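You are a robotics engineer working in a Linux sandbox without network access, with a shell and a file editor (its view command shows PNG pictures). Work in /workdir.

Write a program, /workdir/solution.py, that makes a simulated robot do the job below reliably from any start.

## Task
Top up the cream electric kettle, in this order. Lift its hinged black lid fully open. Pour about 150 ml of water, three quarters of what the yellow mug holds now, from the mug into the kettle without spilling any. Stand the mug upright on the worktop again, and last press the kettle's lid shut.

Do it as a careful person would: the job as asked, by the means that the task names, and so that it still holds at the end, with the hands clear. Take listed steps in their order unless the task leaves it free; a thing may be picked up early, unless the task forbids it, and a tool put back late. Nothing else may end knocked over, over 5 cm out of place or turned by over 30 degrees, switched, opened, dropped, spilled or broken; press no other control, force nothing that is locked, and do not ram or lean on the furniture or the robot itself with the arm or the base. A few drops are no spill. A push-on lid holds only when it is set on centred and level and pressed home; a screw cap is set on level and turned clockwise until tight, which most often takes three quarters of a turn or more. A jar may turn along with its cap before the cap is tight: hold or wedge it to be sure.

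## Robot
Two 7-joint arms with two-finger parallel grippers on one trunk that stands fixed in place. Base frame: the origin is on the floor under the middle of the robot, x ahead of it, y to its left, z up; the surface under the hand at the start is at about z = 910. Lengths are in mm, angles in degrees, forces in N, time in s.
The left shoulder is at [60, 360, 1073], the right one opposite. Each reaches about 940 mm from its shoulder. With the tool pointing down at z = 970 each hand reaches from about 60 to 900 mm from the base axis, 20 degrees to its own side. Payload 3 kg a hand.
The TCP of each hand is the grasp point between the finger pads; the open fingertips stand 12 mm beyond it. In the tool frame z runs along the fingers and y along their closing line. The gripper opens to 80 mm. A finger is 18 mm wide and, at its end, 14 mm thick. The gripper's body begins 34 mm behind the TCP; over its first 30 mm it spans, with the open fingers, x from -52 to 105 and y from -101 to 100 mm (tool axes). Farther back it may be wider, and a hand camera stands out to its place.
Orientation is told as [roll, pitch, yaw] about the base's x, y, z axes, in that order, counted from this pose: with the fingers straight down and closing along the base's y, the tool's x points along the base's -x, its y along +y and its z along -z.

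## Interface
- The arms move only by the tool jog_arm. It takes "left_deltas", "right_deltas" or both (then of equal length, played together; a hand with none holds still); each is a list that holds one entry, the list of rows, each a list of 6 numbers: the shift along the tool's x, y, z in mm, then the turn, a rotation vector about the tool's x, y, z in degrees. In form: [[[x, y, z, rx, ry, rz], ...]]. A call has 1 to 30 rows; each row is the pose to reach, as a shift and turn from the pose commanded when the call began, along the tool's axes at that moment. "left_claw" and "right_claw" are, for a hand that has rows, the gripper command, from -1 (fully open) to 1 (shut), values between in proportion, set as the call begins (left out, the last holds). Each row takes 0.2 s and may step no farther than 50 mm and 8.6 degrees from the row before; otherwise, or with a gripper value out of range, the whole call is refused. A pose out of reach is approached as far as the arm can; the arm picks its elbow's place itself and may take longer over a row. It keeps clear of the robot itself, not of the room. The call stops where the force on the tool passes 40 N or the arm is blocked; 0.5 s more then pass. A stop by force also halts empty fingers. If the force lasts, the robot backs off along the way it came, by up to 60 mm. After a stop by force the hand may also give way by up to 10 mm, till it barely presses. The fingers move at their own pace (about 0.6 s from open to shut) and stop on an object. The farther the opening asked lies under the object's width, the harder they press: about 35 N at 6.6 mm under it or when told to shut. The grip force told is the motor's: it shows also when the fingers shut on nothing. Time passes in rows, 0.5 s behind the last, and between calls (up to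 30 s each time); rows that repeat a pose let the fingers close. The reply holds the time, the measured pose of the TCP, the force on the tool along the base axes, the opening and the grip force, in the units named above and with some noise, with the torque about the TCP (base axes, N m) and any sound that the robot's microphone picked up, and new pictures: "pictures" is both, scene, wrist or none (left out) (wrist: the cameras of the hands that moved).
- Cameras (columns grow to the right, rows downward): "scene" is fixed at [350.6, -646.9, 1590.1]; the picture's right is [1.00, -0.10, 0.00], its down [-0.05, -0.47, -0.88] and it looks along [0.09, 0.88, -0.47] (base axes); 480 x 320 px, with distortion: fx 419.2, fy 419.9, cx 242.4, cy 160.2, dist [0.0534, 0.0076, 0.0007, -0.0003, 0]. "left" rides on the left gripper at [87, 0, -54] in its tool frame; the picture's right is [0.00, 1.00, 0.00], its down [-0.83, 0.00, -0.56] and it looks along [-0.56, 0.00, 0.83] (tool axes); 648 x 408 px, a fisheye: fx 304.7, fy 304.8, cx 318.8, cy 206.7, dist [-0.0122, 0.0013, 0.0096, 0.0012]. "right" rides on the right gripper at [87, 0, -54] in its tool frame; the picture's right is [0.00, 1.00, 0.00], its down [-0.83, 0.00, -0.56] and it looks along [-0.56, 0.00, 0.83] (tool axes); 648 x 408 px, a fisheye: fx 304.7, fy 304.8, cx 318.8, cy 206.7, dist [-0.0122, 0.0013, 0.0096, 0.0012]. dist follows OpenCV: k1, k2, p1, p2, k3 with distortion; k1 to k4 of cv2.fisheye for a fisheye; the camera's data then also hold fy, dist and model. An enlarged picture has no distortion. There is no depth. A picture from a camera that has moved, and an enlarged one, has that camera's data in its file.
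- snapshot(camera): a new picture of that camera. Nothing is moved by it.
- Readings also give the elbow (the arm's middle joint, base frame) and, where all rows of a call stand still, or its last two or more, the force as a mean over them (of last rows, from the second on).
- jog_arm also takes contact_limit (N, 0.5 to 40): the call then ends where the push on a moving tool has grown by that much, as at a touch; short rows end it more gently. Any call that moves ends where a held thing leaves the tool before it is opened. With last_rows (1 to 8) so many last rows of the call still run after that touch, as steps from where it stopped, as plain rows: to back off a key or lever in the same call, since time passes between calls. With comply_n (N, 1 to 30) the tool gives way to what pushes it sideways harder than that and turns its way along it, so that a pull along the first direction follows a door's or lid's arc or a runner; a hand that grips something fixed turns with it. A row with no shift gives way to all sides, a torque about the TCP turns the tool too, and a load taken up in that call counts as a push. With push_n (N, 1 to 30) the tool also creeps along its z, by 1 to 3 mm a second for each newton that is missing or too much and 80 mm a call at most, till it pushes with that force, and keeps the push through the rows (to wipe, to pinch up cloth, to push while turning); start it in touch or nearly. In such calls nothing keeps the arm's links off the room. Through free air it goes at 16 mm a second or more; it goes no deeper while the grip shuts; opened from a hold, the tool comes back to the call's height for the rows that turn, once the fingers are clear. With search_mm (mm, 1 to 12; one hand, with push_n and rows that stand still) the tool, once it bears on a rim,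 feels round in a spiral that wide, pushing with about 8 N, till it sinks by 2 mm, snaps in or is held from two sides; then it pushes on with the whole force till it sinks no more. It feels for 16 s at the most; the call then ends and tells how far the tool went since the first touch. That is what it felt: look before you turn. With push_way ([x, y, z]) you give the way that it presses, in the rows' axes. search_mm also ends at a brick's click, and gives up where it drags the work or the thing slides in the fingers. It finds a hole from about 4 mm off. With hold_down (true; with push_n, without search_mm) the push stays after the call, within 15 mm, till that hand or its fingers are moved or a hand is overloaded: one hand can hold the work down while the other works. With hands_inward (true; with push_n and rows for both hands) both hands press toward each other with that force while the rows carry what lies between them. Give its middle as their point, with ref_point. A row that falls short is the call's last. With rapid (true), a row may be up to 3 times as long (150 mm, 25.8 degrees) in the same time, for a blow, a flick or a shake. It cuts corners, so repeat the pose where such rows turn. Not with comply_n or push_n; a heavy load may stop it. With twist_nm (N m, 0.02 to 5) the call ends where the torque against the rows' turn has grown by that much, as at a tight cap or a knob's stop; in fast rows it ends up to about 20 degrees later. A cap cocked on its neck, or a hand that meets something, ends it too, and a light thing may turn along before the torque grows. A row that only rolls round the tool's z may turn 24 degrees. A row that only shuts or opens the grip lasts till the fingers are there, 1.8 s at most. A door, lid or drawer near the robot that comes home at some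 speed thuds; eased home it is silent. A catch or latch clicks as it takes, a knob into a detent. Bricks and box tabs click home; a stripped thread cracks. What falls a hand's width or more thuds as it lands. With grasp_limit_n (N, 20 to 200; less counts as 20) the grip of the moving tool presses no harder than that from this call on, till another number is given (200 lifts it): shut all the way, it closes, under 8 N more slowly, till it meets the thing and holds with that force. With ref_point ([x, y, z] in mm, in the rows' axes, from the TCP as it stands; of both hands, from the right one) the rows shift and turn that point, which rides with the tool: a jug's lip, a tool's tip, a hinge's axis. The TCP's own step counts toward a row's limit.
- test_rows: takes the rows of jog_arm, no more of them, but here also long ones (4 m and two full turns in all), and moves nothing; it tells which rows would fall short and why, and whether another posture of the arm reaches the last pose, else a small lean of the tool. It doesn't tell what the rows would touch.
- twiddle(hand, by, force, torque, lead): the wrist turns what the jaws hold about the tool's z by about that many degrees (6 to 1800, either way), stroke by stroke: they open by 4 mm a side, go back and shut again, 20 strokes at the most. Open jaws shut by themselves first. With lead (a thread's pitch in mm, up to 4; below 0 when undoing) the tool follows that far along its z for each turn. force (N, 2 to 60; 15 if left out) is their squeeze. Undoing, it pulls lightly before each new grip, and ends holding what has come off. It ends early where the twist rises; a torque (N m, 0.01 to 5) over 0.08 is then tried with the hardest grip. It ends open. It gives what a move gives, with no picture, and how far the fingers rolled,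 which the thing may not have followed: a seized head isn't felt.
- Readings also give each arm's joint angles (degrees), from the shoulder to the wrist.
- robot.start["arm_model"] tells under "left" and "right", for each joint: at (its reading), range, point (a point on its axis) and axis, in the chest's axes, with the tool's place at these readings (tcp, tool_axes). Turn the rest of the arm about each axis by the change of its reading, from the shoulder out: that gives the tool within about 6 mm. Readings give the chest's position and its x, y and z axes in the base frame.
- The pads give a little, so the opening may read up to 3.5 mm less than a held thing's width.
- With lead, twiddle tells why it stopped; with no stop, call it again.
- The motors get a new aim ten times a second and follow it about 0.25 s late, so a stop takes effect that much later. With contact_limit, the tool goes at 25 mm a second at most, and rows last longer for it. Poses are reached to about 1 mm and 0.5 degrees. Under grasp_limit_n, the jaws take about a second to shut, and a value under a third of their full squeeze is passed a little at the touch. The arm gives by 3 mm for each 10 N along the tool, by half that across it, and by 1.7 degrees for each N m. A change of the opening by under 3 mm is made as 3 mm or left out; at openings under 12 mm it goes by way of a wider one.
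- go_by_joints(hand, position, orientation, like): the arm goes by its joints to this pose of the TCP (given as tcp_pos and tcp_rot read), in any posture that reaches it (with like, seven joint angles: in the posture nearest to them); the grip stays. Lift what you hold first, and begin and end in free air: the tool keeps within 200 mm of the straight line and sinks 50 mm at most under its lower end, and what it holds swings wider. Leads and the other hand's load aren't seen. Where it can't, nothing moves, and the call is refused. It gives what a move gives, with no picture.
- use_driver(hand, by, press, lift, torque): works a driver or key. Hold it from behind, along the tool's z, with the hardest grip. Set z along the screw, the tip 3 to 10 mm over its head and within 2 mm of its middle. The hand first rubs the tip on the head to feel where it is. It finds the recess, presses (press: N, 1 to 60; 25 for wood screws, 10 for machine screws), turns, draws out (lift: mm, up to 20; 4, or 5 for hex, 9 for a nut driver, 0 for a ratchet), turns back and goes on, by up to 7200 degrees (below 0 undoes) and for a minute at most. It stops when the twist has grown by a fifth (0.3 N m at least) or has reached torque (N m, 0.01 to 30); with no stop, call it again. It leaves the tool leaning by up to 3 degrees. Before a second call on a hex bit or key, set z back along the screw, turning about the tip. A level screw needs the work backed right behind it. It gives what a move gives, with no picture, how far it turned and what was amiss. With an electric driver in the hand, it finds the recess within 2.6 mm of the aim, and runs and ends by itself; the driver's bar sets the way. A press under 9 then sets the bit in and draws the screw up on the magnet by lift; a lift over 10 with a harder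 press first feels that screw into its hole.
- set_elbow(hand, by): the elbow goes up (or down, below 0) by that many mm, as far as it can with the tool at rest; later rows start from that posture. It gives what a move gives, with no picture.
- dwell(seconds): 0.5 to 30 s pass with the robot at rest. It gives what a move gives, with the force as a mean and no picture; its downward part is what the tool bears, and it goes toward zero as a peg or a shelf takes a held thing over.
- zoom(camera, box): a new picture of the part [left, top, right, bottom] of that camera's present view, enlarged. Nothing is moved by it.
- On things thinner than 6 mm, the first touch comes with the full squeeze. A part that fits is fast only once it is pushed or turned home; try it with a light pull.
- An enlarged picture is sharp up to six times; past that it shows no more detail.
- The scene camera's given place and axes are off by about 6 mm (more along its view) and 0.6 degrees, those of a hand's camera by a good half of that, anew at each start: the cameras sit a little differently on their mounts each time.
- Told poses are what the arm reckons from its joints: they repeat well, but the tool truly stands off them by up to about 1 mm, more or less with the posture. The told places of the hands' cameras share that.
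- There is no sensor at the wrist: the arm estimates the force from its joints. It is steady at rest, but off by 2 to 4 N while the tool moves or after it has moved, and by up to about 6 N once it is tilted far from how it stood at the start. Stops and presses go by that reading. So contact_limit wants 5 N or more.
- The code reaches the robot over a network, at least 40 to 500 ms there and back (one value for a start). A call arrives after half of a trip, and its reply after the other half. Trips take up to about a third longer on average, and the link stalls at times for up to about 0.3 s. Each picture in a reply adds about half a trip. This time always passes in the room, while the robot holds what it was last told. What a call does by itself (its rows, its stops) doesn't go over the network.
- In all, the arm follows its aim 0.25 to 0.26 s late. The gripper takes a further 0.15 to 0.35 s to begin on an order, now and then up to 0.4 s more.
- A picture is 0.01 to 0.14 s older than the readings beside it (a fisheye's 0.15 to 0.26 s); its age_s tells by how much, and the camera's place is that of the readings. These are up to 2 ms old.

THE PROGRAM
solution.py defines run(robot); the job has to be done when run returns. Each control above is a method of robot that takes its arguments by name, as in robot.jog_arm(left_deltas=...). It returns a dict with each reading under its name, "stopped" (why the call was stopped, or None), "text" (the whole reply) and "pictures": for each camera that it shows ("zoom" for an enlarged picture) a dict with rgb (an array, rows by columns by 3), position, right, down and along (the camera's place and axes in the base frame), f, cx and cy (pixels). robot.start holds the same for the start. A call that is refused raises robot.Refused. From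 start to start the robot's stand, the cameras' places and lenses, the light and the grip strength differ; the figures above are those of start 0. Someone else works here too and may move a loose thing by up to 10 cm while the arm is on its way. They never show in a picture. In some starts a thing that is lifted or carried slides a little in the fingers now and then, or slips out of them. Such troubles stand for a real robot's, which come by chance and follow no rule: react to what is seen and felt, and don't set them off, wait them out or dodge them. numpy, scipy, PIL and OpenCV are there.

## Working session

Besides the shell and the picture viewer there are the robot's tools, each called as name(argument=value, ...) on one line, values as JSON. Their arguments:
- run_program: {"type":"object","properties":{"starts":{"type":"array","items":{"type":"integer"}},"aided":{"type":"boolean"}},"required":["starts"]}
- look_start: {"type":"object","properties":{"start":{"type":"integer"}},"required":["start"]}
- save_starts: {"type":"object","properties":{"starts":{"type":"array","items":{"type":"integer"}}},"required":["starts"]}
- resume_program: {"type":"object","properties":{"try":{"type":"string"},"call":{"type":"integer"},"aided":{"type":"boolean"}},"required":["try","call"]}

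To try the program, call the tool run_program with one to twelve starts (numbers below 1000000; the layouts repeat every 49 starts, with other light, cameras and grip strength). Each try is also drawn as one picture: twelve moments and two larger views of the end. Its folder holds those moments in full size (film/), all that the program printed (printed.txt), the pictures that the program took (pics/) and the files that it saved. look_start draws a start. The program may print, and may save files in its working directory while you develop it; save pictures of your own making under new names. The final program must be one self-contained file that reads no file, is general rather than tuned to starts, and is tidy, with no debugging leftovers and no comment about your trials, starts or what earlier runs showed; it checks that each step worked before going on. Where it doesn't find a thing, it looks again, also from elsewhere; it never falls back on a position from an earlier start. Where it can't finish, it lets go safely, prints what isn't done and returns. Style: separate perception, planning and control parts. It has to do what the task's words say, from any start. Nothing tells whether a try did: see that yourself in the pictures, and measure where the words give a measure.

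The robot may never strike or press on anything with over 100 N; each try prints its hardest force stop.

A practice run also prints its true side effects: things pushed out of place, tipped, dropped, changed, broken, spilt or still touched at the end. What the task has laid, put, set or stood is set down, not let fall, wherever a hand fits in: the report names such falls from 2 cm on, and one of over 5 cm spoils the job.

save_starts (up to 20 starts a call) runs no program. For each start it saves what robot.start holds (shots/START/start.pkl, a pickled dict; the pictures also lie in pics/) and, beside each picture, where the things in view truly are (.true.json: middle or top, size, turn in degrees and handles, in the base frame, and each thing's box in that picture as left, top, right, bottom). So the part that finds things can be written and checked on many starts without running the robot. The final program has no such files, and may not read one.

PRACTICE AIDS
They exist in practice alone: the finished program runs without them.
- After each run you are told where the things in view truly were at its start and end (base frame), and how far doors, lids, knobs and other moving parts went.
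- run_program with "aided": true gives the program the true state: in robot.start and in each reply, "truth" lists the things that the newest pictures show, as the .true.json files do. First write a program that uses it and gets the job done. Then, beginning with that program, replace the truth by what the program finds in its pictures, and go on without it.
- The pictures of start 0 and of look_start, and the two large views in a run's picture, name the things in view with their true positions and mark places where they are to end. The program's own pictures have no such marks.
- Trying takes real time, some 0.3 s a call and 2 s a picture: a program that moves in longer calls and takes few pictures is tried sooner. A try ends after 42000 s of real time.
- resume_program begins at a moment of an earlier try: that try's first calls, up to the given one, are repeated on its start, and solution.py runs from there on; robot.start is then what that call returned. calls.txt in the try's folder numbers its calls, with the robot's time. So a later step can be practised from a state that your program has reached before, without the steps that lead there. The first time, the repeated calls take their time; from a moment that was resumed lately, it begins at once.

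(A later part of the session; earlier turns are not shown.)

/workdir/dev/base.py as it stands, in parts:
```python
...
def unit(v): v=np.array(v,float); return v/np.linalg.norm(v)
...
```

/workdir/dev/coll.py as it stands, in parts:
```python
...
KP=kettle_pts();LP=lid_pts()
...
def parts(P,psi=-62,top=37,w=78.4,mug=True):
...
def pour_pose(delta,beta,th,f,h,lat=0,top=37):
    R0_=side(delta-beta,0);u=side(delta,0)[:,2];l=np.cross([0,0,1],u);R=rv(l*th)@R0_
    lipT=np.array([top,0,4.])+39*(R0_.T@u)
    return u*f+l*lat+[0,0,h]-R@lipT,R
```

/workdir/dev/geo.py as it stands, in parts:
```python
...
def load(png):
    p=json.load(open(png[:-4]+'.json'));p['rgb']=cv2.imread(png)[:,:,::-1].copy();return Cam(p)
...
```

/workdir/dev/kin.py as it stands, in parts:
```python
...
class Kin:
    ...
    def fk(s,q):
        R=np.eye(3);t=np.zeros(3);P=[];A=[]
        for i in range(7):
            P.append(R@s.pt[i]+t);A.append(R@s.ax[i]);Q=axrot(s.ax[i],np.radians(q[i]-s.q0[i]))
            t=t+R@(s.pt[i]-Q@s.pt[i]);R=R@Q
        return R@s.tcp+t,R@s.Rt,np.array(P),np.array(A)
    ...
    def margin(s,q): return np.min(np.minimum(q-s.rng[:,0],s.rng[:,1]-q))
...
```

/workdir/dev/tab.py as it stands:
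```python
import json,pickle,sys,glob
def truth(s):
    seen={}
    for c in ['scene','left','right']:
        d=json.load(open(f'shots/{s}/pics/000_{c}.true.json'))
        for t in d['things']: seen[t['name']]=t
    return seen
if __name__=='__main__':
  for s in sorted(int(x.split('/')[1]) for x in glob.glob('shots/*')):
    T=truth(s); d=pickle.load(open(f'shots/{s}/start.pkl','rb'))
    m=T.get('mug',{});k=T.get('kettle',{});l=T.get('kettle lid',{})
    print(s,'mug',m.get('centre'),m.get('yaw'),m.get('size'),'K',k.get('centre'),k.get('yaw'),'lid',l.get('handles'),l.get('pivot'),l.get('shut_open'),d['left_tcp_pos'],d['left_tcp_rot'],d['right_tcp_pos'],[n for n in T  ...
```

```bash
cd /workdir; python3 dev/tab.py | cut -c1-420; cat shots/0/pics/000_right.true.json; python3 -c "
import pickle
d=pickle.load(open('shots/0/start.pkl','rb'));print(d.keys());print(d['arm_model']['right']);print(d['arm_model']['left']);print(d['text'])"; cat runs/007_start0/printed.txt | cut -c1-300 | tail -30; ls runs/007_start0 runs/007_start0/pics
```

```text
0 mug [399.0, 114.0, 956.0] -60.0 [117.0, 78.0, 92.0] K [620.0, -7.0, 1024.0] 90.0 lid [[620.0, -51.0, 1148.0]] [620.0, 24.0, 1125.0] [0.0, 82.0] [440.2, 202.9, 1396.8] [0.0, 0.0, -0.1] [447.6, -188.0, 1360.2] ['toaster lever']
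1 mug [499.0, 64.0, 956.0] -60.0 [117.0, 78.0, 92.0] K [720.0, -57.0, 1024.0] 90.0 lid [[720.0, -101.0, 1148.0]] [720.0, -26.0, 1125.0] [0.0, 82.0] [394.3, 114.0, 1404.7] [0.0, 0.0, 0.0] [439.3, -276.4, 1383.3] []
2 mug [399.0, 64.0, 956.0] -60.0 [117.0, 78.0, 92.0] K [620.0, -57.0, 1024.0] 90.0 lid [[620.0, -101.0, 1148.0]] [620.0, -26.0, 1125.0] [0.0, 82.0] [389.9, 130.4, 1400.4] [0.0, 0.1, 0.0] [368.8, -181.6, 1436.6] []
3 mug [449.0, 14.0, 956.0] -60.0 [117.0, 78.0, 92.0] K [670.0, -107.0, 1024.0] 90.0 lid [[670.0, -151.0, 1148.0]] [670.0, -76.0, 1125.0] [0.0, 82.0] [392.6, 117.9, 1414.2] [0.0, 0.0, -0.1] [402.4, -269.7, 1406.3] []
4 mug [449.0, 64.0, 956.0] -60.0 [117.0, 78.0, 92.0] K [670.0, -57.0, 1024.0] 90.0 lid [[670.0, -101.0, 1148.0]] [670.0, -26.0, 1125.0] [0.0, 82.0] [454.0, 172.4, 1399.4] [0.0, 0.0, 0.0] [537.1, -313.2, 1357.4] ['toaster lever', 'toaster', 'toaster browning dial', 'toaster socket switch']
5 mug [399.0, 114.0, 956.0] -60.0 [117.0, 78.0, 92.0] K [620.0, -7.0, 1024.0] 90.0 lid [[620.0, -51.0, 1148.0]] [620.0, 24.0, 1125.0] [0.0, 82.0] [435.9, 213.6, 1425.7] [0.0, -0.1, 0.0] [438.5, -207.9, 1416.4] []
6 mug [499.0, 64.0, 956.0] -60.0 [117.0, 78.0, 92.0] K [720.0, -57.0, 1024.0] 90.0 lid [[720.0, -101.0, 1148.0]] [720.0, -26.0, 1125.0] [0.0, 82.0] [399.4, 93.9, 1388.8] [0.0, 0.0, -0.1] [537.7, -227.7, 1351.9] ['toaster lever']
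7 mug [399.0, 64.0, 956.0] -60.0 [117.0, 78.0, 92.0] K [620.0, -57.0, 1024.0] 90.0 lid [[620.0, -101.0, 1148.0]] [620.0, -26.0, 1125.0] [0.0, 82.0] [307.9, 134.2, 1460.4] [0.0, 0.0, 0.0] [414.3, -253.1, 1375.2] ['toaster lever']
8 mug [449.0, 14.0, 956.0] -60.0 [117.0, 78.0, 92.0] K [670.0, -107.0, 1024.0] 90.0 lid [[670.0, -151.0, 1148.0]] [670.0, -76.0, 1125.0] [0.0, 82.0] [323.6, 89.6, 1436.8] [0.0, 0.0, 0.0] [394.5, -282.7, 1371.2] []
9 mug [449.0, 64.0, 956.0] -60.0 [117.0, 78.0, 92.0] K [670.0, -57.0, 1024.0] 90.0 lid [[670.0, -101.0, 1148.0]] [670.0, -26.0, 1125.0] [0.0, 82.0] [396.3, 107.0, 1401.8] [0.0, 0.0, 0.0] [493.5, -238.4, 1394.4] ['toaster lever']
10 mug [399.0, 114.0, 956.0] -60.0 [117.0, 78.0, 92.0] K [620.0, -7.0, 1024.0] 90.0 lid [[620.0, -51.0, 1148.0]] [620.0, 24.0, 1125.0] [0.0, 82.0] [453.7, 172.6, 1402.7] [0.0, -0.1, 0.1] [426.4, -231.8, 1381.6] ['toaster lever']
11 mug [499.0, 64.0, 956.0] -60.0 [117.0, 78.0, 92.0] K [720.0, -57.0, 1024.0] 90.0 lid [[720.0, -101.0, 1148.0]] [720.0, -26.0, 1125.0] [0.0, 82.0] [481.9, 210.3, 1388.8] [0.0, 0.0, -0.1] [409.2, -260.7, 1426.9] []
12 mug [399.0, 64.0, 956.0] -60.0 [117.0, 78.0, 92.0] K [620.0, -57.0, 1024.0] 90.0 lid [[620.0, -101.0, 1148.0]] [620.0, -26.0, 1125.0] [0.0, 82.0] [386.9, 136.3, 1421.2] [0.1, 0.0, 0.0] [417.4, -247.3, 1377.6] ['toaster lever']
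13 mug [449.0, 14.0, 956.0] -60.0 [117.0, 78.0, 92.0] K [670.0, -107.0, 1024.0] 90.0 lid [[670.0, -151.0, 1148.0]] [670.0, -76.0, 1125.0] [0.0, 82.0] [331.4, 53.3, 1446.7] [0.0, 0.0, 0.0] [448.6, -298.1, 1378.6] ['cooker hood high fan button', 'cooker hood low fan button', 'cooker hood light button', 'toaster lever']
14 mug [449.0, 64.0, 956.0] -60.0 [117.0, 78.0, 92.0] K [670.0, -57.0, 1024.0] 90.0 lid [[670.0, -101.0, 1148.0]] [670.0, -26.0, 1125.0] [0.0, 82.0] [461.1, 150.6, 1394.0] [0.0, 0.0, 0.0] [424.6, -235.1, 1375.9] []
15 mug [399.0, 114.0, 956.0] -60.0 [117.0, 78.0, 92.0] K [620.0, -7.0, 1024.0] 90.0 lid [[620.0, -51.0, 1148.0]] [620.0, 24.0, 1125.0] [0.0, 82.0] [318.9, 105.9, 1456.1] [0.0, 0.0, 0.0] [457.7, -160.7, 1402.0] []
16 mug [499.0, 64.0, 956.0] -60.0 [117.0, 78.0, 92.0] K [720.0, -57.0, 1024.0] 90.0 lid [[720.0, -101.0, 1148.0]] [720.0, -26.0, 1125.0] [0.0, 82.0] [327.4, 75.8, 1419.9] [0.0, 0.0, 0.0] [422.6, -238.4, 1362.9] ['cooker hood high fan button', 'cooker hood low fan button']
17 mug [399.0, 64.0, 956.0] -60.0 [117.0, 78.0, 92.0] K [620.0, -57.0, 1024.0] 90.0 lid [[620.0, -101.0, 1148.0]] [620.0, -26.0, 1125.0] [0.0, 82.0] [377.6, 162.0, 1429.8] [0.2, -0.3, -0.2] [408.1, -263.4, 1452.0] ['cooker hood high fan button', 'cooker hood low fan button', 'cooker hood light button', 'left cooker side wall cupboard cupboard door']
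18 mug [449.0, 14.0, 956.0] -60.0 [117.0, 78.0, 92.0] K [670.0, -107.0, 1024.0] 90.0 lid [[670.0, -151.0, 1148.0]] [670.0, -76.0, 1125.0] [0.0, 82.0] [390.8, 124.9, 1431.0] [0.0, 0.0, 0.0] [359.9, -196.9, 1450.9] []
19 mug [449.0, 64.0, 956.0] -60.0 [117.0, 78.0, 92.0] K [670.0, -57.0, 1024.0] 90.0 lid [[670.0, -101.0, 1148.0]] [670.0, -26.0, 1125.0] [0.0, 82.0] [470.1, 120.1, 1378.6] [0.0, 0.0, 0.0] [431.0, -222.6, 1425.7] []
{"time_s": 0.0, "things": [{"name": "kettle lid", "centre": [619.0, -35.0, 1125.0], "handles": [[620.0, -51.0, 1148.0]], "moves": "turns", "axis": [-1.0, 0.0, 0.0], "pivot": [620.0, 24.0, 1125.0], "now": -0.0, "shut_open": [0.0, 82.0], "box": [397, 209, 479, 278]}, {"name": "mug", "centre": [399.0, 114.0, 956.0], "size": [117.0, 78.0, 92.0], "yaw": -60.0, "tilt": 0, "foot_top_z": [910.0, 1002.0], "handles": [[425.0, 69.0, 962.0]], "box": [466, 30, 555, 101]}, {"name": "kettle", "centre": [620.0, -7.0, 1024.0], "size": [219.0, 156.0, 196.0], "yaw": 90.0, "tilt": 0, "foot_top_z": [926.0, 1122.0], "handles": [[620.0, 87.0, 1039.0]], "box": [359, 134, 502, 269]}, {"name": "cooker side unit worktop", "top": [588.0, -1150.0, 910.0], "size": [2792.0, 596.0], "yaw": -90.0}, {"name": "toaster lever", "centre": [601.0, -400.0, 1036.0], "handles": [[482.0, -400.0, 1073.0]], "moves": "slides", "axis": [0.0, 0.0, -1.0], "now": -0.0, "shut_open": [0.0, 76.0], "box": [143, 126, 172, 149]}]}dict_keys(['stopped', 'text', 't', 'left_tcp_pos', 'left_tcp_rot', 'left_wrist_force', 'left_torque', 'left_grip_width', 'left_grip_force', 'left_joint angles', 'left_elbow', 'right_tcp_pos', 'right_tcp_rot', 'right_wrist_force', 'right_torque', 'right_grip_width', 'right_grip_force', 'right_joint angles', 'right_elbow', 'chest position', 'chest axes', 'pictures', 'arm_model'])
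{'at': [11.73, -18.25, 9.19, 94.68, 2.93, 103.37, 21.13], 'range': [[-164.0, 164.0], [-99.0, 99.0], [-164.0, 164.0], [6.0, 174.0], [-164.0, 164.0], [-33.0, 179.0], [-209.0, 119.0]], 'point': [[60.0, -360.0, 0.0], [60.0, -360.0, 0.0], [-36.9, -380.1, 300.1], [36.1, -351.5, 325.6], [365.4, -219.6, 494.3], [365.4, -219.6, 494.3], [447.4, -187.9, 387.3]], 'axis': [[0.0, 0.0, 1.0], [-0.2033, 0.9791, 0.0], [-0.3066, -0.0637, 0.9497], [-0.3492, 0.9357, -0.05], [0.9075, 0.3511, 0.2306], [-0.3607, 0.9327, -0.0004], [-0.0005, -0.0006, -1.0]], 'slides': [False, False, False, False, False, False, False], 'tcp': [447.4, -188.0, 287.3], 'tool_axes': [[-1.0, -0.0002, 0.0005], [-0.0002, 1.0, -0.0006], [-0.0005, -0.0006, -1.0]]}
{'at': [8.76, -17.09, 10.09, 87.47, 3.12, 109.3, 19.39], 'range': [[-164.0, 164.0], [-99.0, 99.0], [-164.0, 164.0], [6.0, 174.0], [-164.0, 164.0], [-33.0, 179.0], [-209.0, 119.0]], 'point': [[60.0, 360.0, 0.0], [60.0, 360.0, 0.0], [-31.8, 374.1, 302.0], [42.7, 348.0, 325.9], [357.1, 232.2, 530.9], [357.1, 232.2, 530.9], [440.2, 202.9, 423.9]], 'axis': [[0.0, 0.0, -1.0], [0.1523, 0.9883, 0.0], [0.2905, -0.0448, -0.9558], [0.3155, 0.9475, 0.0515], [-0.8896, 0.3143, -0.3313], [0.333, 0.9429, 0.0002], [-0.0008, 0.0, 1.0]], 'slides': [False, False, False, False, False, False, False], 'tcp': [440.3, 202.9, 323.9], 'tool_axes': [[-1.0, 0.0011, -0.0008], [0.0011, 1.0, 0.0], [0.0008, 0.0, -1.0]]}
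t: 0.0
left_tcp_pos: [440.2, 202.9, 1396.8]
left_tcp_rot: [0.0, 0.0, -0.1]
left_wrist_force: [0.0, 0.0, 0.0]
left_torque: [0.0, 0.0, 0.0]
left_grip_width: 79.9
left_grip_force: 0.1
left_joint angles: [8.8, -17.1, 10.1, 87.5, 3.1, 109.3, 19.4]
left_elbow: [43.1, 348.0, 1398.9]
right_tcp_pos: [447.6, -188.0, 1360.2]
right_tcp_rot: [0.0, 0.0, 0.0]
right_wrist_force: [0.0, 0.0, 0.0]
right_torque: [0.0, 0.0, 0.0]
right_grip_width: 79.9
right_grip_force: 0.1
right_joint angles: [11.7, -18.3, 9.2, 94.7, 2.9, 103.4, 21.1]
right_elbow: [36.2, -351.1, 1399.0]
chest position: [-0.0, -0.1, 1072.9]
chest axes: [[1.0, 0.0, 0.0], [0.0, 1.0, 0.0], [0.0, 0.0, 1.0]]
t=71.3 left p=[468.9, 260.1, 1170.0] r=[-0.6, -45.2, -74.8] F=[-1.1, 0.1, 0.9] T=[-0.07, -0.04, 0.49] w=79.9 g=0.0 q=[43.8, -43.0, -37.8, 146.2, 20.4, 51.3, -75.5] stop=None
t=73.5 right p=[419.1, 40.0, 1205.3] r=[142.4, 89.6, -37.7] F=[-1.3, 2.5, -2.2] T=[-0.25, 0.34, -0.44] w=78.4 g=35.3 q=[97.5, -17.7, -29.3, 139.2, -108.7, 77.9, -56.1] stop=None
t=76.4 right p=[561.8, -58.5, 1209.0] r=[102.5, 90.0, -57.5] F=[-1.4, 1.8, -2.2] T=[-0.33, 0.38, -0.24] w=78.4 g=34.9 q=[88.6, -26.4, -52.3, 135.9, -151.0, 39.9, -44.8] stop=None
t=79.8 right p=[567.3, -56.9, 1205.8] r=[0.0, 54.1, -160.0] F=[-2.4, 1.4, -2.4] T=[-0.32, 0.08, -0.03] w=78.4 g=35.1 q=[83.5, -21.3, -51.1, 129.5, -72.4, 22.2, -114.4] stop=None
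   TRUE mug {'centre': [581.0, -65.0, 1188.0], 'yaw': -26.0, 'tilt': 36, 'foot_top_z': [1110.0, 1267.0]}
   TRUE kettle lid {'centre': [620.0, 16.0, 1182.0], 'now': 82.0}
   TRUE kettle {'centre': [620.0, -6.0, 1024.0], 'yaw': 90.0, 'tilt': 0, 'foot_top_z': [926.0, 1122.0]}
t=82.3 right p=[554.8, -61.1, 1189.4] r=[-0.2, 22.1, -160.3] F=[-0.9, -0.6, -2.0] T=[-0.08, -0.09, 0.0] w=78.1 g=35.2 q=[101.8, -21.7, -61.8, 117.1, -31.9, 55.2, -147.2] stop=None
   TRUE mug {'centre': [558.0, -73.0, 1169.0], 'yaw': -46.0, 'tilt': 68, 'foot_top_z': [1087.0, 1251.0]}
   TRUE kettle lid {'centre': [620.0, 16.0, 1182.0], 'now': 81.9}
   TRUE kettle {'centre': [620.0, -6.0, 1024.0], 'yaw': 90.0, 'tilt': 0, 'foot_top_z': [926.0, 1122.0]}
t=84.1 right p=[554.8, -61.2, 1189.5] r=[-0.2, 22.1, -160.3] F=[-1.1, -0.6, -1.8] T=[-0.08, -0.11, 0.0] w=78.1 g=35.0 q=[101.8, -21.8, -61.8, 117.1, -31.9, 55.2, -147.2] stop=None
   TRUE mug {'centre': [558.0, -73.0, 1169.0], 'yaw': -46.0, 'tilt': 68, 'foot_top_z': [1087.0, 1251.0]}
   TRUE kettle lid {'centre': [620.0, 16.0, 1182.0], 'now': 81.9}
   TRUE kettle {'centre': [620.0, -6.0, 1024.0], 'yaw': 90.0, 'tilt': 0, 'foot_top_z': [926.0, 1122.0]}
t=87.3 right p=[562.5, -58.6, 1209.7] r=[-129.8, 90.0, 70.3] F=[-1.0, -1.1, -0.9] T=[-0.27, 0.3, 0.11] w=78.1 g=34.5 q=[82.1, -22.9, -46.8, 135.1, -151.8, 37.6, -40.3] stop=None
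   TRUE mug {'centre': [584.0, -64.0, 1201.0], 'yaw': -19.0, 'tilt': 0, 'foot_top_z': [1155.0, 1248.0]}
   TRUE kettle lid {'centre': [620.0, 16.0, 1182.0], 'now': 81.9}
   TRUE kettle {'centre': [620.0, -6.0, 1024.0], 'yaw': 90.0, 'tilt': 0, 'foot_top_z': [926.0, 1122.0]}
runs/007_start0:
calls.txt
film
film.png
pics
printed.txt
solution.py

runs/007_start0/pics:
060_right.json
060_right.png
060_scene.json
060_scene.png
065_right.json
065_right.png
068_left.json
068_left.png
069_zoom.json
069_zoom.png
070_right.json
070_right.png
072_left.json
072_left.png
073_zoom.json
073_zoom.png
074_right.json
074_right.png
075_right.json
075_right.png
078_left.json
078_left.png
079_zoom.json
079_zoom.png
080_right.json
080_right.png
```

View /workdir/runs/007_start0/film.png

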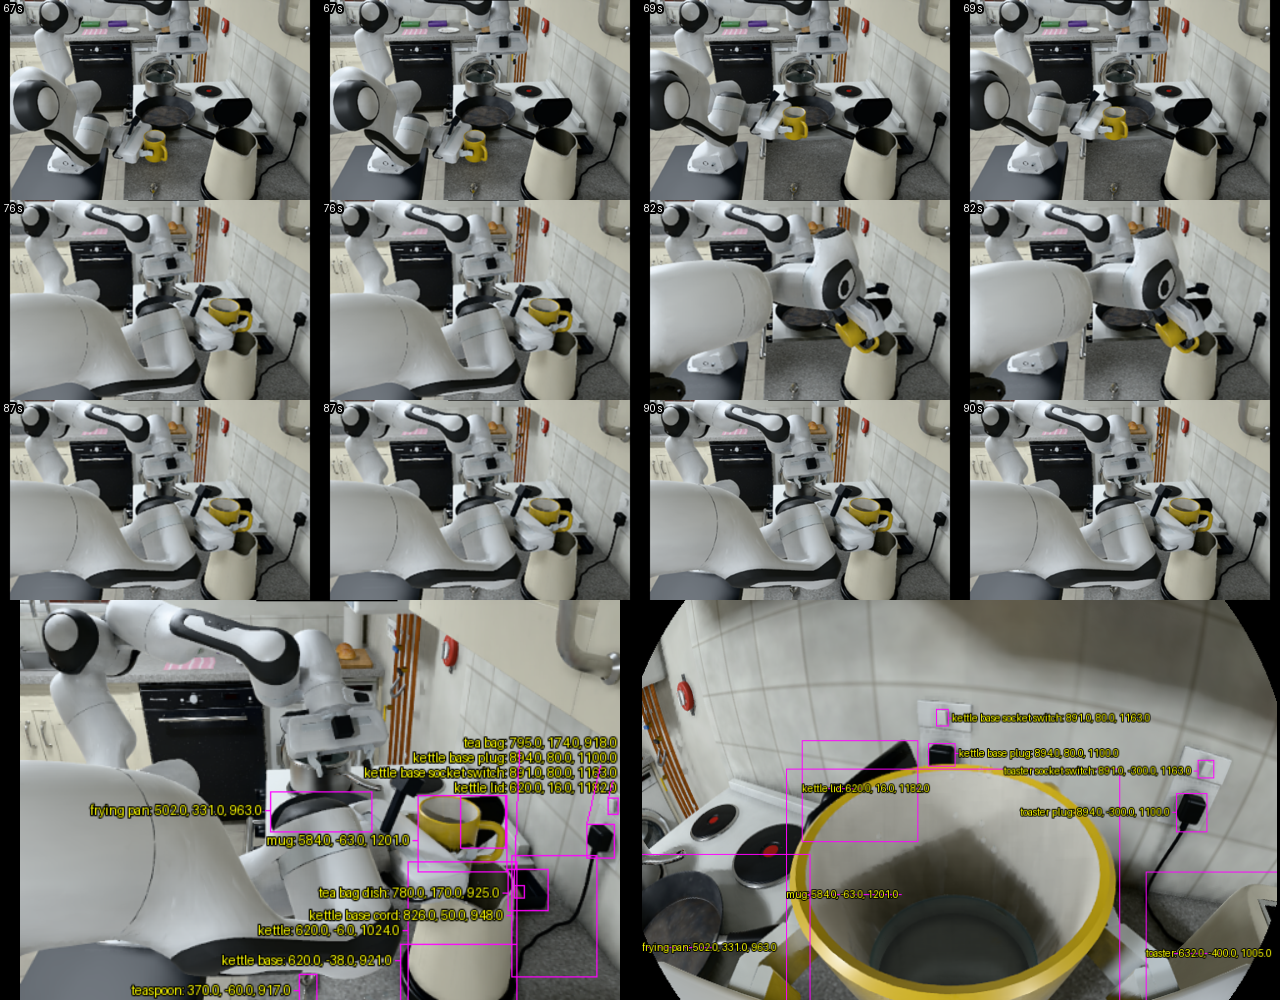

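```bash
cd /workdir; python3 dev/mont.py dev/m1.png 2 1 runs/007_start0/pics/065_right.png runs/007_start0/pics/070_right.png runs/007_start0/pics/075_right.png runs/007_start0/pics/080_right.png; python3 dev/mont.py dev/m2.png 3 0.8 runs/007_start0/pics/069_zoom.png runs/007_start0/pics/073_zoom.png runs/007_start0/pics/079_zoom.png; cat dev/mont.py
```

```text
import sys,cv2,numpy as np
def mont(files,out,cols,scale=1.0):
    ims=[cv2.imread(f) if isinstance(f,str) else f for f in files]
    h=max(i.shape[0] for i in ims);w=max(i.shape[1] for i in ims)
    rows=(len(ims)+cols-1)//cols
    M=np.zeros((rows*h,cols*w,3),np.uint8)
    for k,i in enumerate(ims):
        M[(k//cols)*h:(k//cols)*h+i.shape[0],(k%cols)*w:(k%cols)*w+i.shape[1]]=i
    if scale!=1: M=cv2.resize(M,None,fx=scale,fy=scale,interpolation=cv2.INTER_AREA if scale<1 else cv2.INTER_CUBIC)
    cv2.imwrite(out,M)
if __name__=='__main__':
    mont(sys.argv[4:],sys.argv[1],int(sys.argv[2]),float(sys.argv[3]))
```

View /workdir/dev/m1.png

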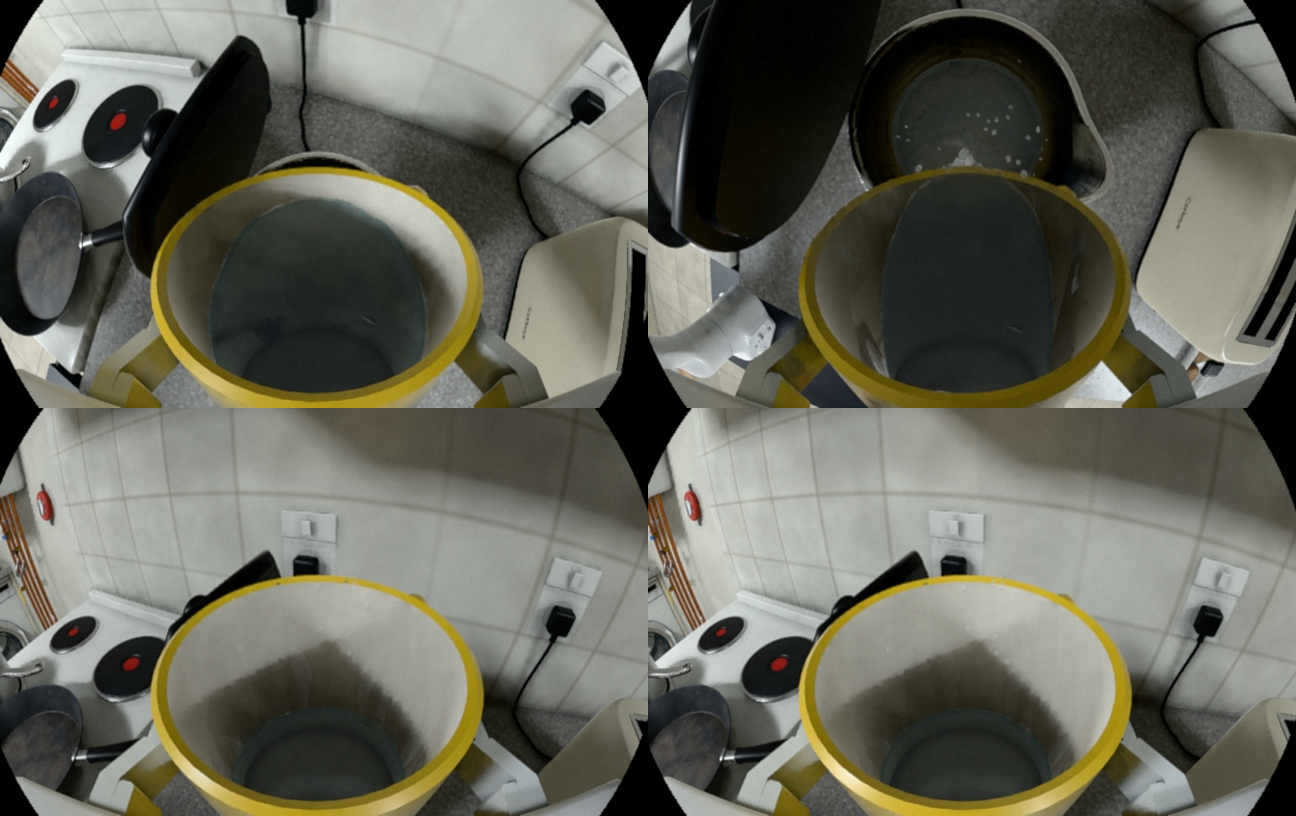

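View /workdir/dev/m2.png

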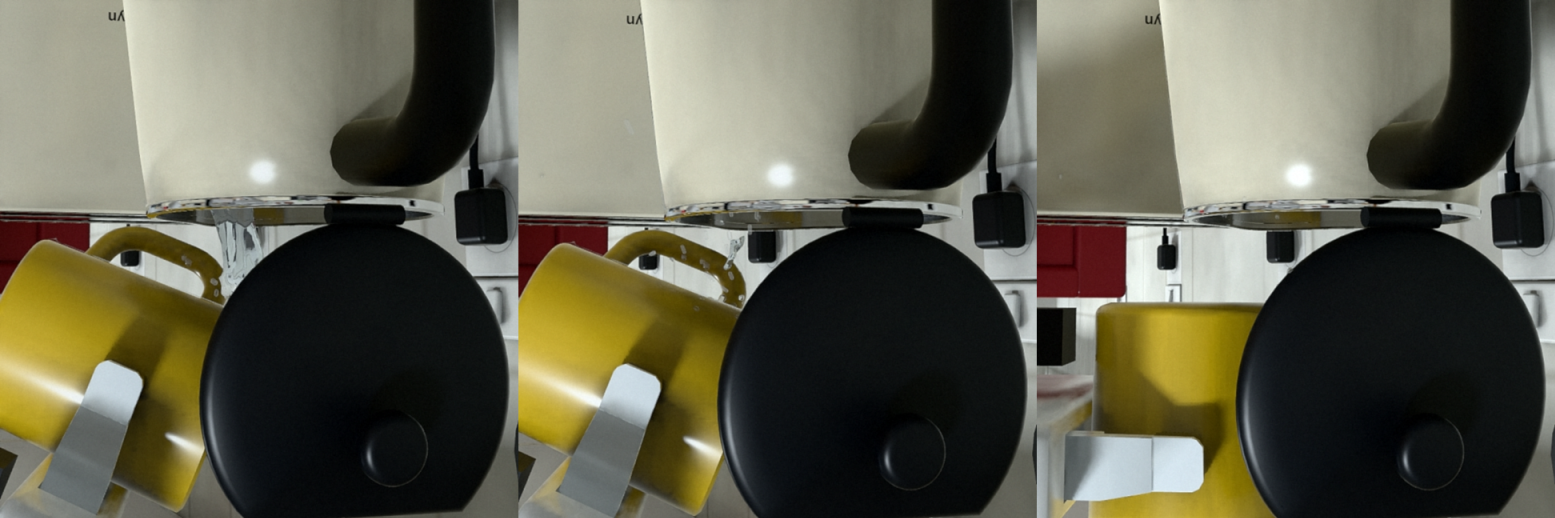

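```bash
cd /workdir/dev; cat > opt1.py <<'E'
from coll import *
import itertools,sys
KPs=KP[KP[:,2]>-70][::2];LPs=LP[::2];CUPs=CUP[::4]
def cl(p,R,top):
    o=[]
    for P in (KPs,LPs,CUPs):
        D=parts((P-p)@R,psi=-62,top=top);k=min(D,key=lambda k:D[k].min());o.append((D[k].min(),k))
    return o
top=35
for delta,beta in [(30,10),(30,20),(40,10),(40,20),(40,30),(50,20),(50,30),(50,40),(60,20),(60,30),(60,40),(70,30),(70,40),(80,40),(90,45)]:
    s=f'd{delta} b{beta} head{delta-beta}: '
    for th,f in [(0,40),(25,35),(44,25),(60,20),(76,15)]:
        for h in range(0,130,3):
            p,R=pour_pose(delta,beta,th,f,h,top=top);o=cl(p,R,top)
            if o[0][0]>=7:break
        s+=f'| {th}: h{h} {o[0][1]} lid {o[1][0]:.0f} {o[1][1]}'+(f' cup {o[2][0]:.0f}' if th>70 else '')
    print(s)
E
python3 opt1.py
```

```text
d30 b10 head20: | 0: h96 box lid -7 finger| 25: h75 mug lid -3 finger| 44: h66 mug lid -0 finger| 60: h54 mug lid -0 finger| 76: h27 mug lid -5 body cup -4
d30 b20 head10: | 0: h96 box lid -14 body| 25: h75 mug lid -6 finger| 44: h66 mug lid -3 finger| 60: h54 mug lid -3 finger| 76: h27 mug lid -10 body cup 19
d40 b10 head30: | 0: h96 box lid -2 finger| 25: h75 mug lid 3 finger| 44: h66 mug lid 8 finger| 60: h54 mug lid 9 finger| 76: h27 mug lid 3 body cup -7
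d40 b20 head20: | 0: h96 box lid -7 finger| 25: h75 mug lid -1 finger| 44: h66 mug lid 5 finger| 60: h54 mug lid 6 finger| 76: h27 mug lid -1 body cup 22
d40 b30 head10: | 0: h96 box lid -14 body| 25: h75 mug lid -4 finger| 44: h66 mug lid 1 finger| 60: h54 mug lid 2 body| 76: h27 mug lid -5 body cup 52
d50 b20 head30: | 0: h96 box lid -2 finger| 25: h75 mug lid 6 finger| 44: h66 mug lid 14 finger| 60: h54 mug lid 17 finger| 76: h27 mug lid 11 body cup 22
d50 b30 head20: | 0: h96 box lid -7 finger| 25: h75 mug lid 2 finger| 44: h66 mug lid 11 finger| 60: h54 mug lid 11 body| 76: h27 mug lid 7 body cup 57
d50 b40 head10: | 0: h96 box lid -14 body| 25: h75 mug lid -5 body| 44: h66 mug lid 3 body| 60: h54 mug lid 2 body| 76: h27 mug lid 5 cam cup 90
d60 b20 head40: | 0: h96 box lid 1 finger| 25: h75 mug lid 10 mug| 44: h66 mug lid 18 mug| 60: h54 mug lid 21 mug| 76: h27 mug lid 12 cam cup 19
d60 b30 head30: | 0: h96 box lid -2 finger| 25: h75 mug lid 9 finger| 44: h66 mug lid 18 mug| 60: h54 mug lid 21 mug| 76: h27 mug lid 9 cam cup 57
d60 b40 head20: | 0: h96 box lid -7 finger| 25: h75 mug lid 4 finger| 44: h66 mug lid 12 body| 60: h54 mug lid 15 body| 76: h27 mug lid 5 cam cup 94
d70 b30 head40: | 0: h96 box lid 1 finger| 25: h75 mug lid 11 mug| 44: h66 mug lid 21 mug| 60: h54 mug lid 25 mug| 76: h30 mug lid 11 cam cup 53
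d70 b40 head30: | 0: h96 box lid -3 finger| 25: h75 mug lid 11 mug| 44: h66 mug lid 21 mug| 60: h54 mug lid 25 mug| 76: h30 mug lid 6 cam cup 92
d80 b40 head40: | 0: h96 box lid 1 finger| 25: h75 mug lid 11 mug| 44: h66 mug lid 22 mug| 60: h54 mug lid 28 mug| 76: h30 mug lid 5 cam cup 88
d90 b45 head45: | 0: h96 box lid 3 finger| 25: h75 mug lid 12 mug| 44: h66 mug lid 23 mug| 60: h51 mug lid 30 mug| 76: h30 mug lid 1 cam cup 101
```

```bash
cd /workdir/dev; cat > opt2.py <<'E'
from coll import *
K=Kin('right')
def swivel(q):
    p,R,P,A=K.fk(q);S=P[0];E=P[3];W=P[4];a=unit(W-S);up=unit(np.array([0,0,1.])-a*a[2]);rt=np.cross(a,up);e=E-S
    return np.degrees(np.arctan2(e@rt,e@up)),E
def iks(p,R,q,sw,it=40):
    q=np.array(q,float)
    for k in range(it):
        pp,RR,P,A=K.fk(q);s0=swivel(q)[0];e=np.r_[(p-pp)/300,Rot.from_matrix(R@RR.T).as_rotvec(),np.radians(sw-s0)*.2]
        Js=np.array([(swivel(q+np.eye(7)[i]*.1)[0]-s0)/.1 for i in range(7)])*.2
        J=np.r_[np.cross(A,pp-P).T/300,A.T,Js[None]];dq=J.T@np.linalg.solve(J@J.T+1e-4*np.eye(7),e);dq*=min(1,.3/np.abs(dq).max());q+=np.degrees(dq)
        if np.abs(dq).max()<1e-4:break
    return q,np.linalg.norm(e)*300
if __name__=='__main__':
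  for kx,ky in [(620,-38),(720,-88),(670,-138)]:
    for sw in (20,45,70):
        q=np.array([88.6,-26.4,-52.3,135.9,-151.0,39.9,-44.8]);print(kx,ky,'sw',sw)
        p,R=pour_pose(30,30,0,-60,110,top=35)
        for s in np.linspace(swivel(q)[0],sw,8): q,e=iks(p+[kx,ky,1122],R,q,s)
        print('  pre',q.round(),swivel(q)[1].round())
        for d,th,f,h in [(45,0,0,102),(60,0,0,102),(60,12,5,90),(60,25,12,78),(60,44,25,68),(60,60,22,54),(60,76,15,28)]:
            p,R=pour_pose(d,30,th,f,h,top=35);q,e=iks(p+[kx,ky,1122],R,q,sw);print('  ',d,th,q.round(),round(e),round(K.margin(q)))
E
python3 opt2.py
```

```text
620 -38 sw 20
  pre [  84.  -28.  -41.  145. -129.   63.  -54.] [ 104. -456. 1382.]
   45 0 [  93.  -21.  -58.  134. -149.   44.  -43.] 0 15
   60 0 [  91.  -21.  -61.  130. -177.   30.  -21.] 0 -13
   60 12 [  94.  -20.  -64.  124. -165.   16.  -38.] 0 -1
   60 25 [  98.  -19.  -71.  122. -129.    8.  -80.] 0 35
   60 44 [  96.  -19.  -67.  125.  -70.   19. -145.] 0 49
   60 60 [ 102.  -19.  -66.  120.  -54.   38. -166.] 0 43
   60 76 [ 118.  -18.  -78.  112.  -50.   56. -175.] 0 34
620 -38 sw 45
  pre [ 109.  -47.  -60.  147. -137.   80.  -68.] [ 194. -530. 1318.]
   45 0 [ 111.  -44.  -71.  137. -152.   55.  -63.] 0 12
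   60 0 [ 108.  -43.  -74.  131. -168.   33.  -51.] 0 -4
   60 12 [ 108.  -42.  -75.  128. -148.   26.  -74.] 0 16
   60 25 [ 109.  -42.  -75.  127. -121.   26. -106.] 0 43
   60 44 [ 113.  -41.  -73.  124.  -89.   39. -140.] 0 50
   60 60 [ 119.  -40.  -72.  118.  -76.   56. -157.] 0 45
   60 76 [ 129.  -39.  -76.  110.  -70.   73. -167.] 0 35
620 -38 sw 70
  pre [ 121.  -70.  -67.  150. -150.   93.  -83.] [ 274. -565. 1211.]
   45 0 [ 119.  -68.  -75.  139. -157.   65.  -82.] 0 7
   60 0 [ 115.  -67.  -77.  133. -163.   39.  -79.] 0 1
   60 12 [ 115.  -66.  -76.  132. -143.   39. -100.] 0 21
   60 25 [ 116.  -66.  -73.  131. -124.   44. -121.] 0 33
   60 44 [ 122.  -64.  -69.  124. -103.   60. -143.] 0 35
   60 60 [ 129.  -61.  -68.  117.  -92.   75. -155.] 0 35
   60 76 [ 138.  -60.  -70.  109.  -87.   91. -164.] 0 26
720 -88 sw 20
  pre [  90.  -21.  -60.  133. -140.   51.  -49.] [ 132. -435. 1383.]
   45 0 [ 117.  -18.  -91.  119. -162.   34.  -34.] 0 2
   60 0 [ 120.  -18.  -96.  115. -195.   25.   -5.] 0 -31
   60 12 [ 126.  -18. -101.  107. -190.   10.  -15.] 0 -26
   60 25 [ 134.  -20. -115.  102. -137.   -3.  -76.] 0 27
   60 44 [ 125.  -19. -102.  114.  -56.   14. -165.] 0 39
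   60 60 [ 129.  -18. -101.  108.  -47.   34. -179.] 0 30
   60 76 [ 144.  -19. -112.   99.  -47.   53. -187.] 0 20
720 -88 sw 45
  pre [ 108.  -44.  -72.  136. -146.   64.  -66.] [ 195. -526. 1320.]
   45 0 [ 117.  -42.  -86.  121. -160.   41.  -59.] 0 4
   60 0 [ 118.  -42.  -89.  113. -182.   22.  -40.] 0 -18
   60 12 [ 120.  -42.  -92.  109. -156.   13.  -70.] 0 8
   60 25 [ 119.  -42.  -93.  112. -117.   14. -116.] 0 45
   60 44 [ 122.  -41.  -88.  111.  -83.   32. -154.] 0 42
   60 60 [ 127.  -40.  -87.  105.  -72.   50. -169.] 0 37
   60 76 [ 137.  -39.  -91.   97.  -69.   67. -178.] 0 27
720 -88 sw 70
  pre [ 116.  -67.  -74.  138. -155.   76.  -83.] [ 255. -580. 1215.]
   45 0 [ 120.  -66.  -82.  123. -161.   49.  -81.] 0 3
   60 0 [ 120.  -66.  -85.  114. -167.   24.  -77.] 0 -3
   60 12 [ 119.  -66.  -85.  114. -142.   25. -106.] 0 22
   60 25 [ 120.  -65.  -82.  115. -120.   32. -131.] 0 34
   60 44 [ 125.  -63.  -78.  111.  -99.   51. -154.] 0 36
   60 60 [ 131.  -61.  -77.  104.  -91.   68. -167.] 0 33
   60 76 [ 139.  -59.  -78.   97.  -88.   84. -176.] 0 25
670 -138 sw 20
  pre [  65.  -28.  -40.  144. -142.   48.  -48.] [  68. -466. 1382.]
   45 0 [  82.  -21.  -61.  131. -166.   34.  -30.] 0 -2
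   60 0 [  84.  -20.  -65.  127. -200.   27.   -0.] 0 -36
   60 12 [  89.  -19.  -68.  121. -198.   12.   -6.] 0 -34
   60 25 [ 102.  -17.  -82.  111. -174.   -4.  -38.] 0 -10
   60 44 [  89.  -19.  -72.  126.  -55.   10. -168.] 0 41
   60 60 [  91.  -19.  -68.  121.  -46.   31. -181.] 0 28
   60 76 [ 105.  -18.  -77.  114.  -47.   49. -187.] 0 22
670 -138 sw 45
  pre [  90.  -47.  -60.  147. -145.   61.  -65.] [ 130. -564. 1318.]
   45 0 [  99.  -43.  -74.  133. -162.   40.  -56.] 0 2
   60 0 [ 100.  -42.  -77.  125. -186.   22.  -35.] 0 -22
   60 12 [ 102.  -41.  -80.  120. -163.   11.  -63.] 0 1
   60 25 [ 102.  -42.  -82.  123. -120.   12. -113.] 0 44
   60 44 [ 103.  -41.  -76.  123.  -82.   29. -154.] 0 51
   60 60 [ 107.  -40.  -74.  118.  -71.   48. -169.] 0 40
   60 76 [ 116.  -39.  -77.  112.  -68.   66. -177.] 0 32
670 -138 sw 70
  pre [ 102.  -70.  -68.  149. -153.   73.  -83.] [ 193. -624. 1212.]
   45 0 [ 106.  -67.  -76.  135. -161.   48.  -81.] 0 3
   60 0 [ 106.  -66.  -80.  125. -168.   23.  -75.] 0 -4
   60 12 [ 106.  -66.  -80.  126. -142.   23. -105.] 0 22
   60 25 [ 106.  -66.  -77.  127. -118.   31. -132.] 0 33
   60 44 [ 111.  -64.  -72.  123.  -97.   50. -154.] 0 35
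   60 60 [ 116.  -62.  -69.  117.  -89.   67. -166.] 0 37
   60 76 [ 125.  -60.  -70.  111.  -86.   84. -174.] 0 35
```

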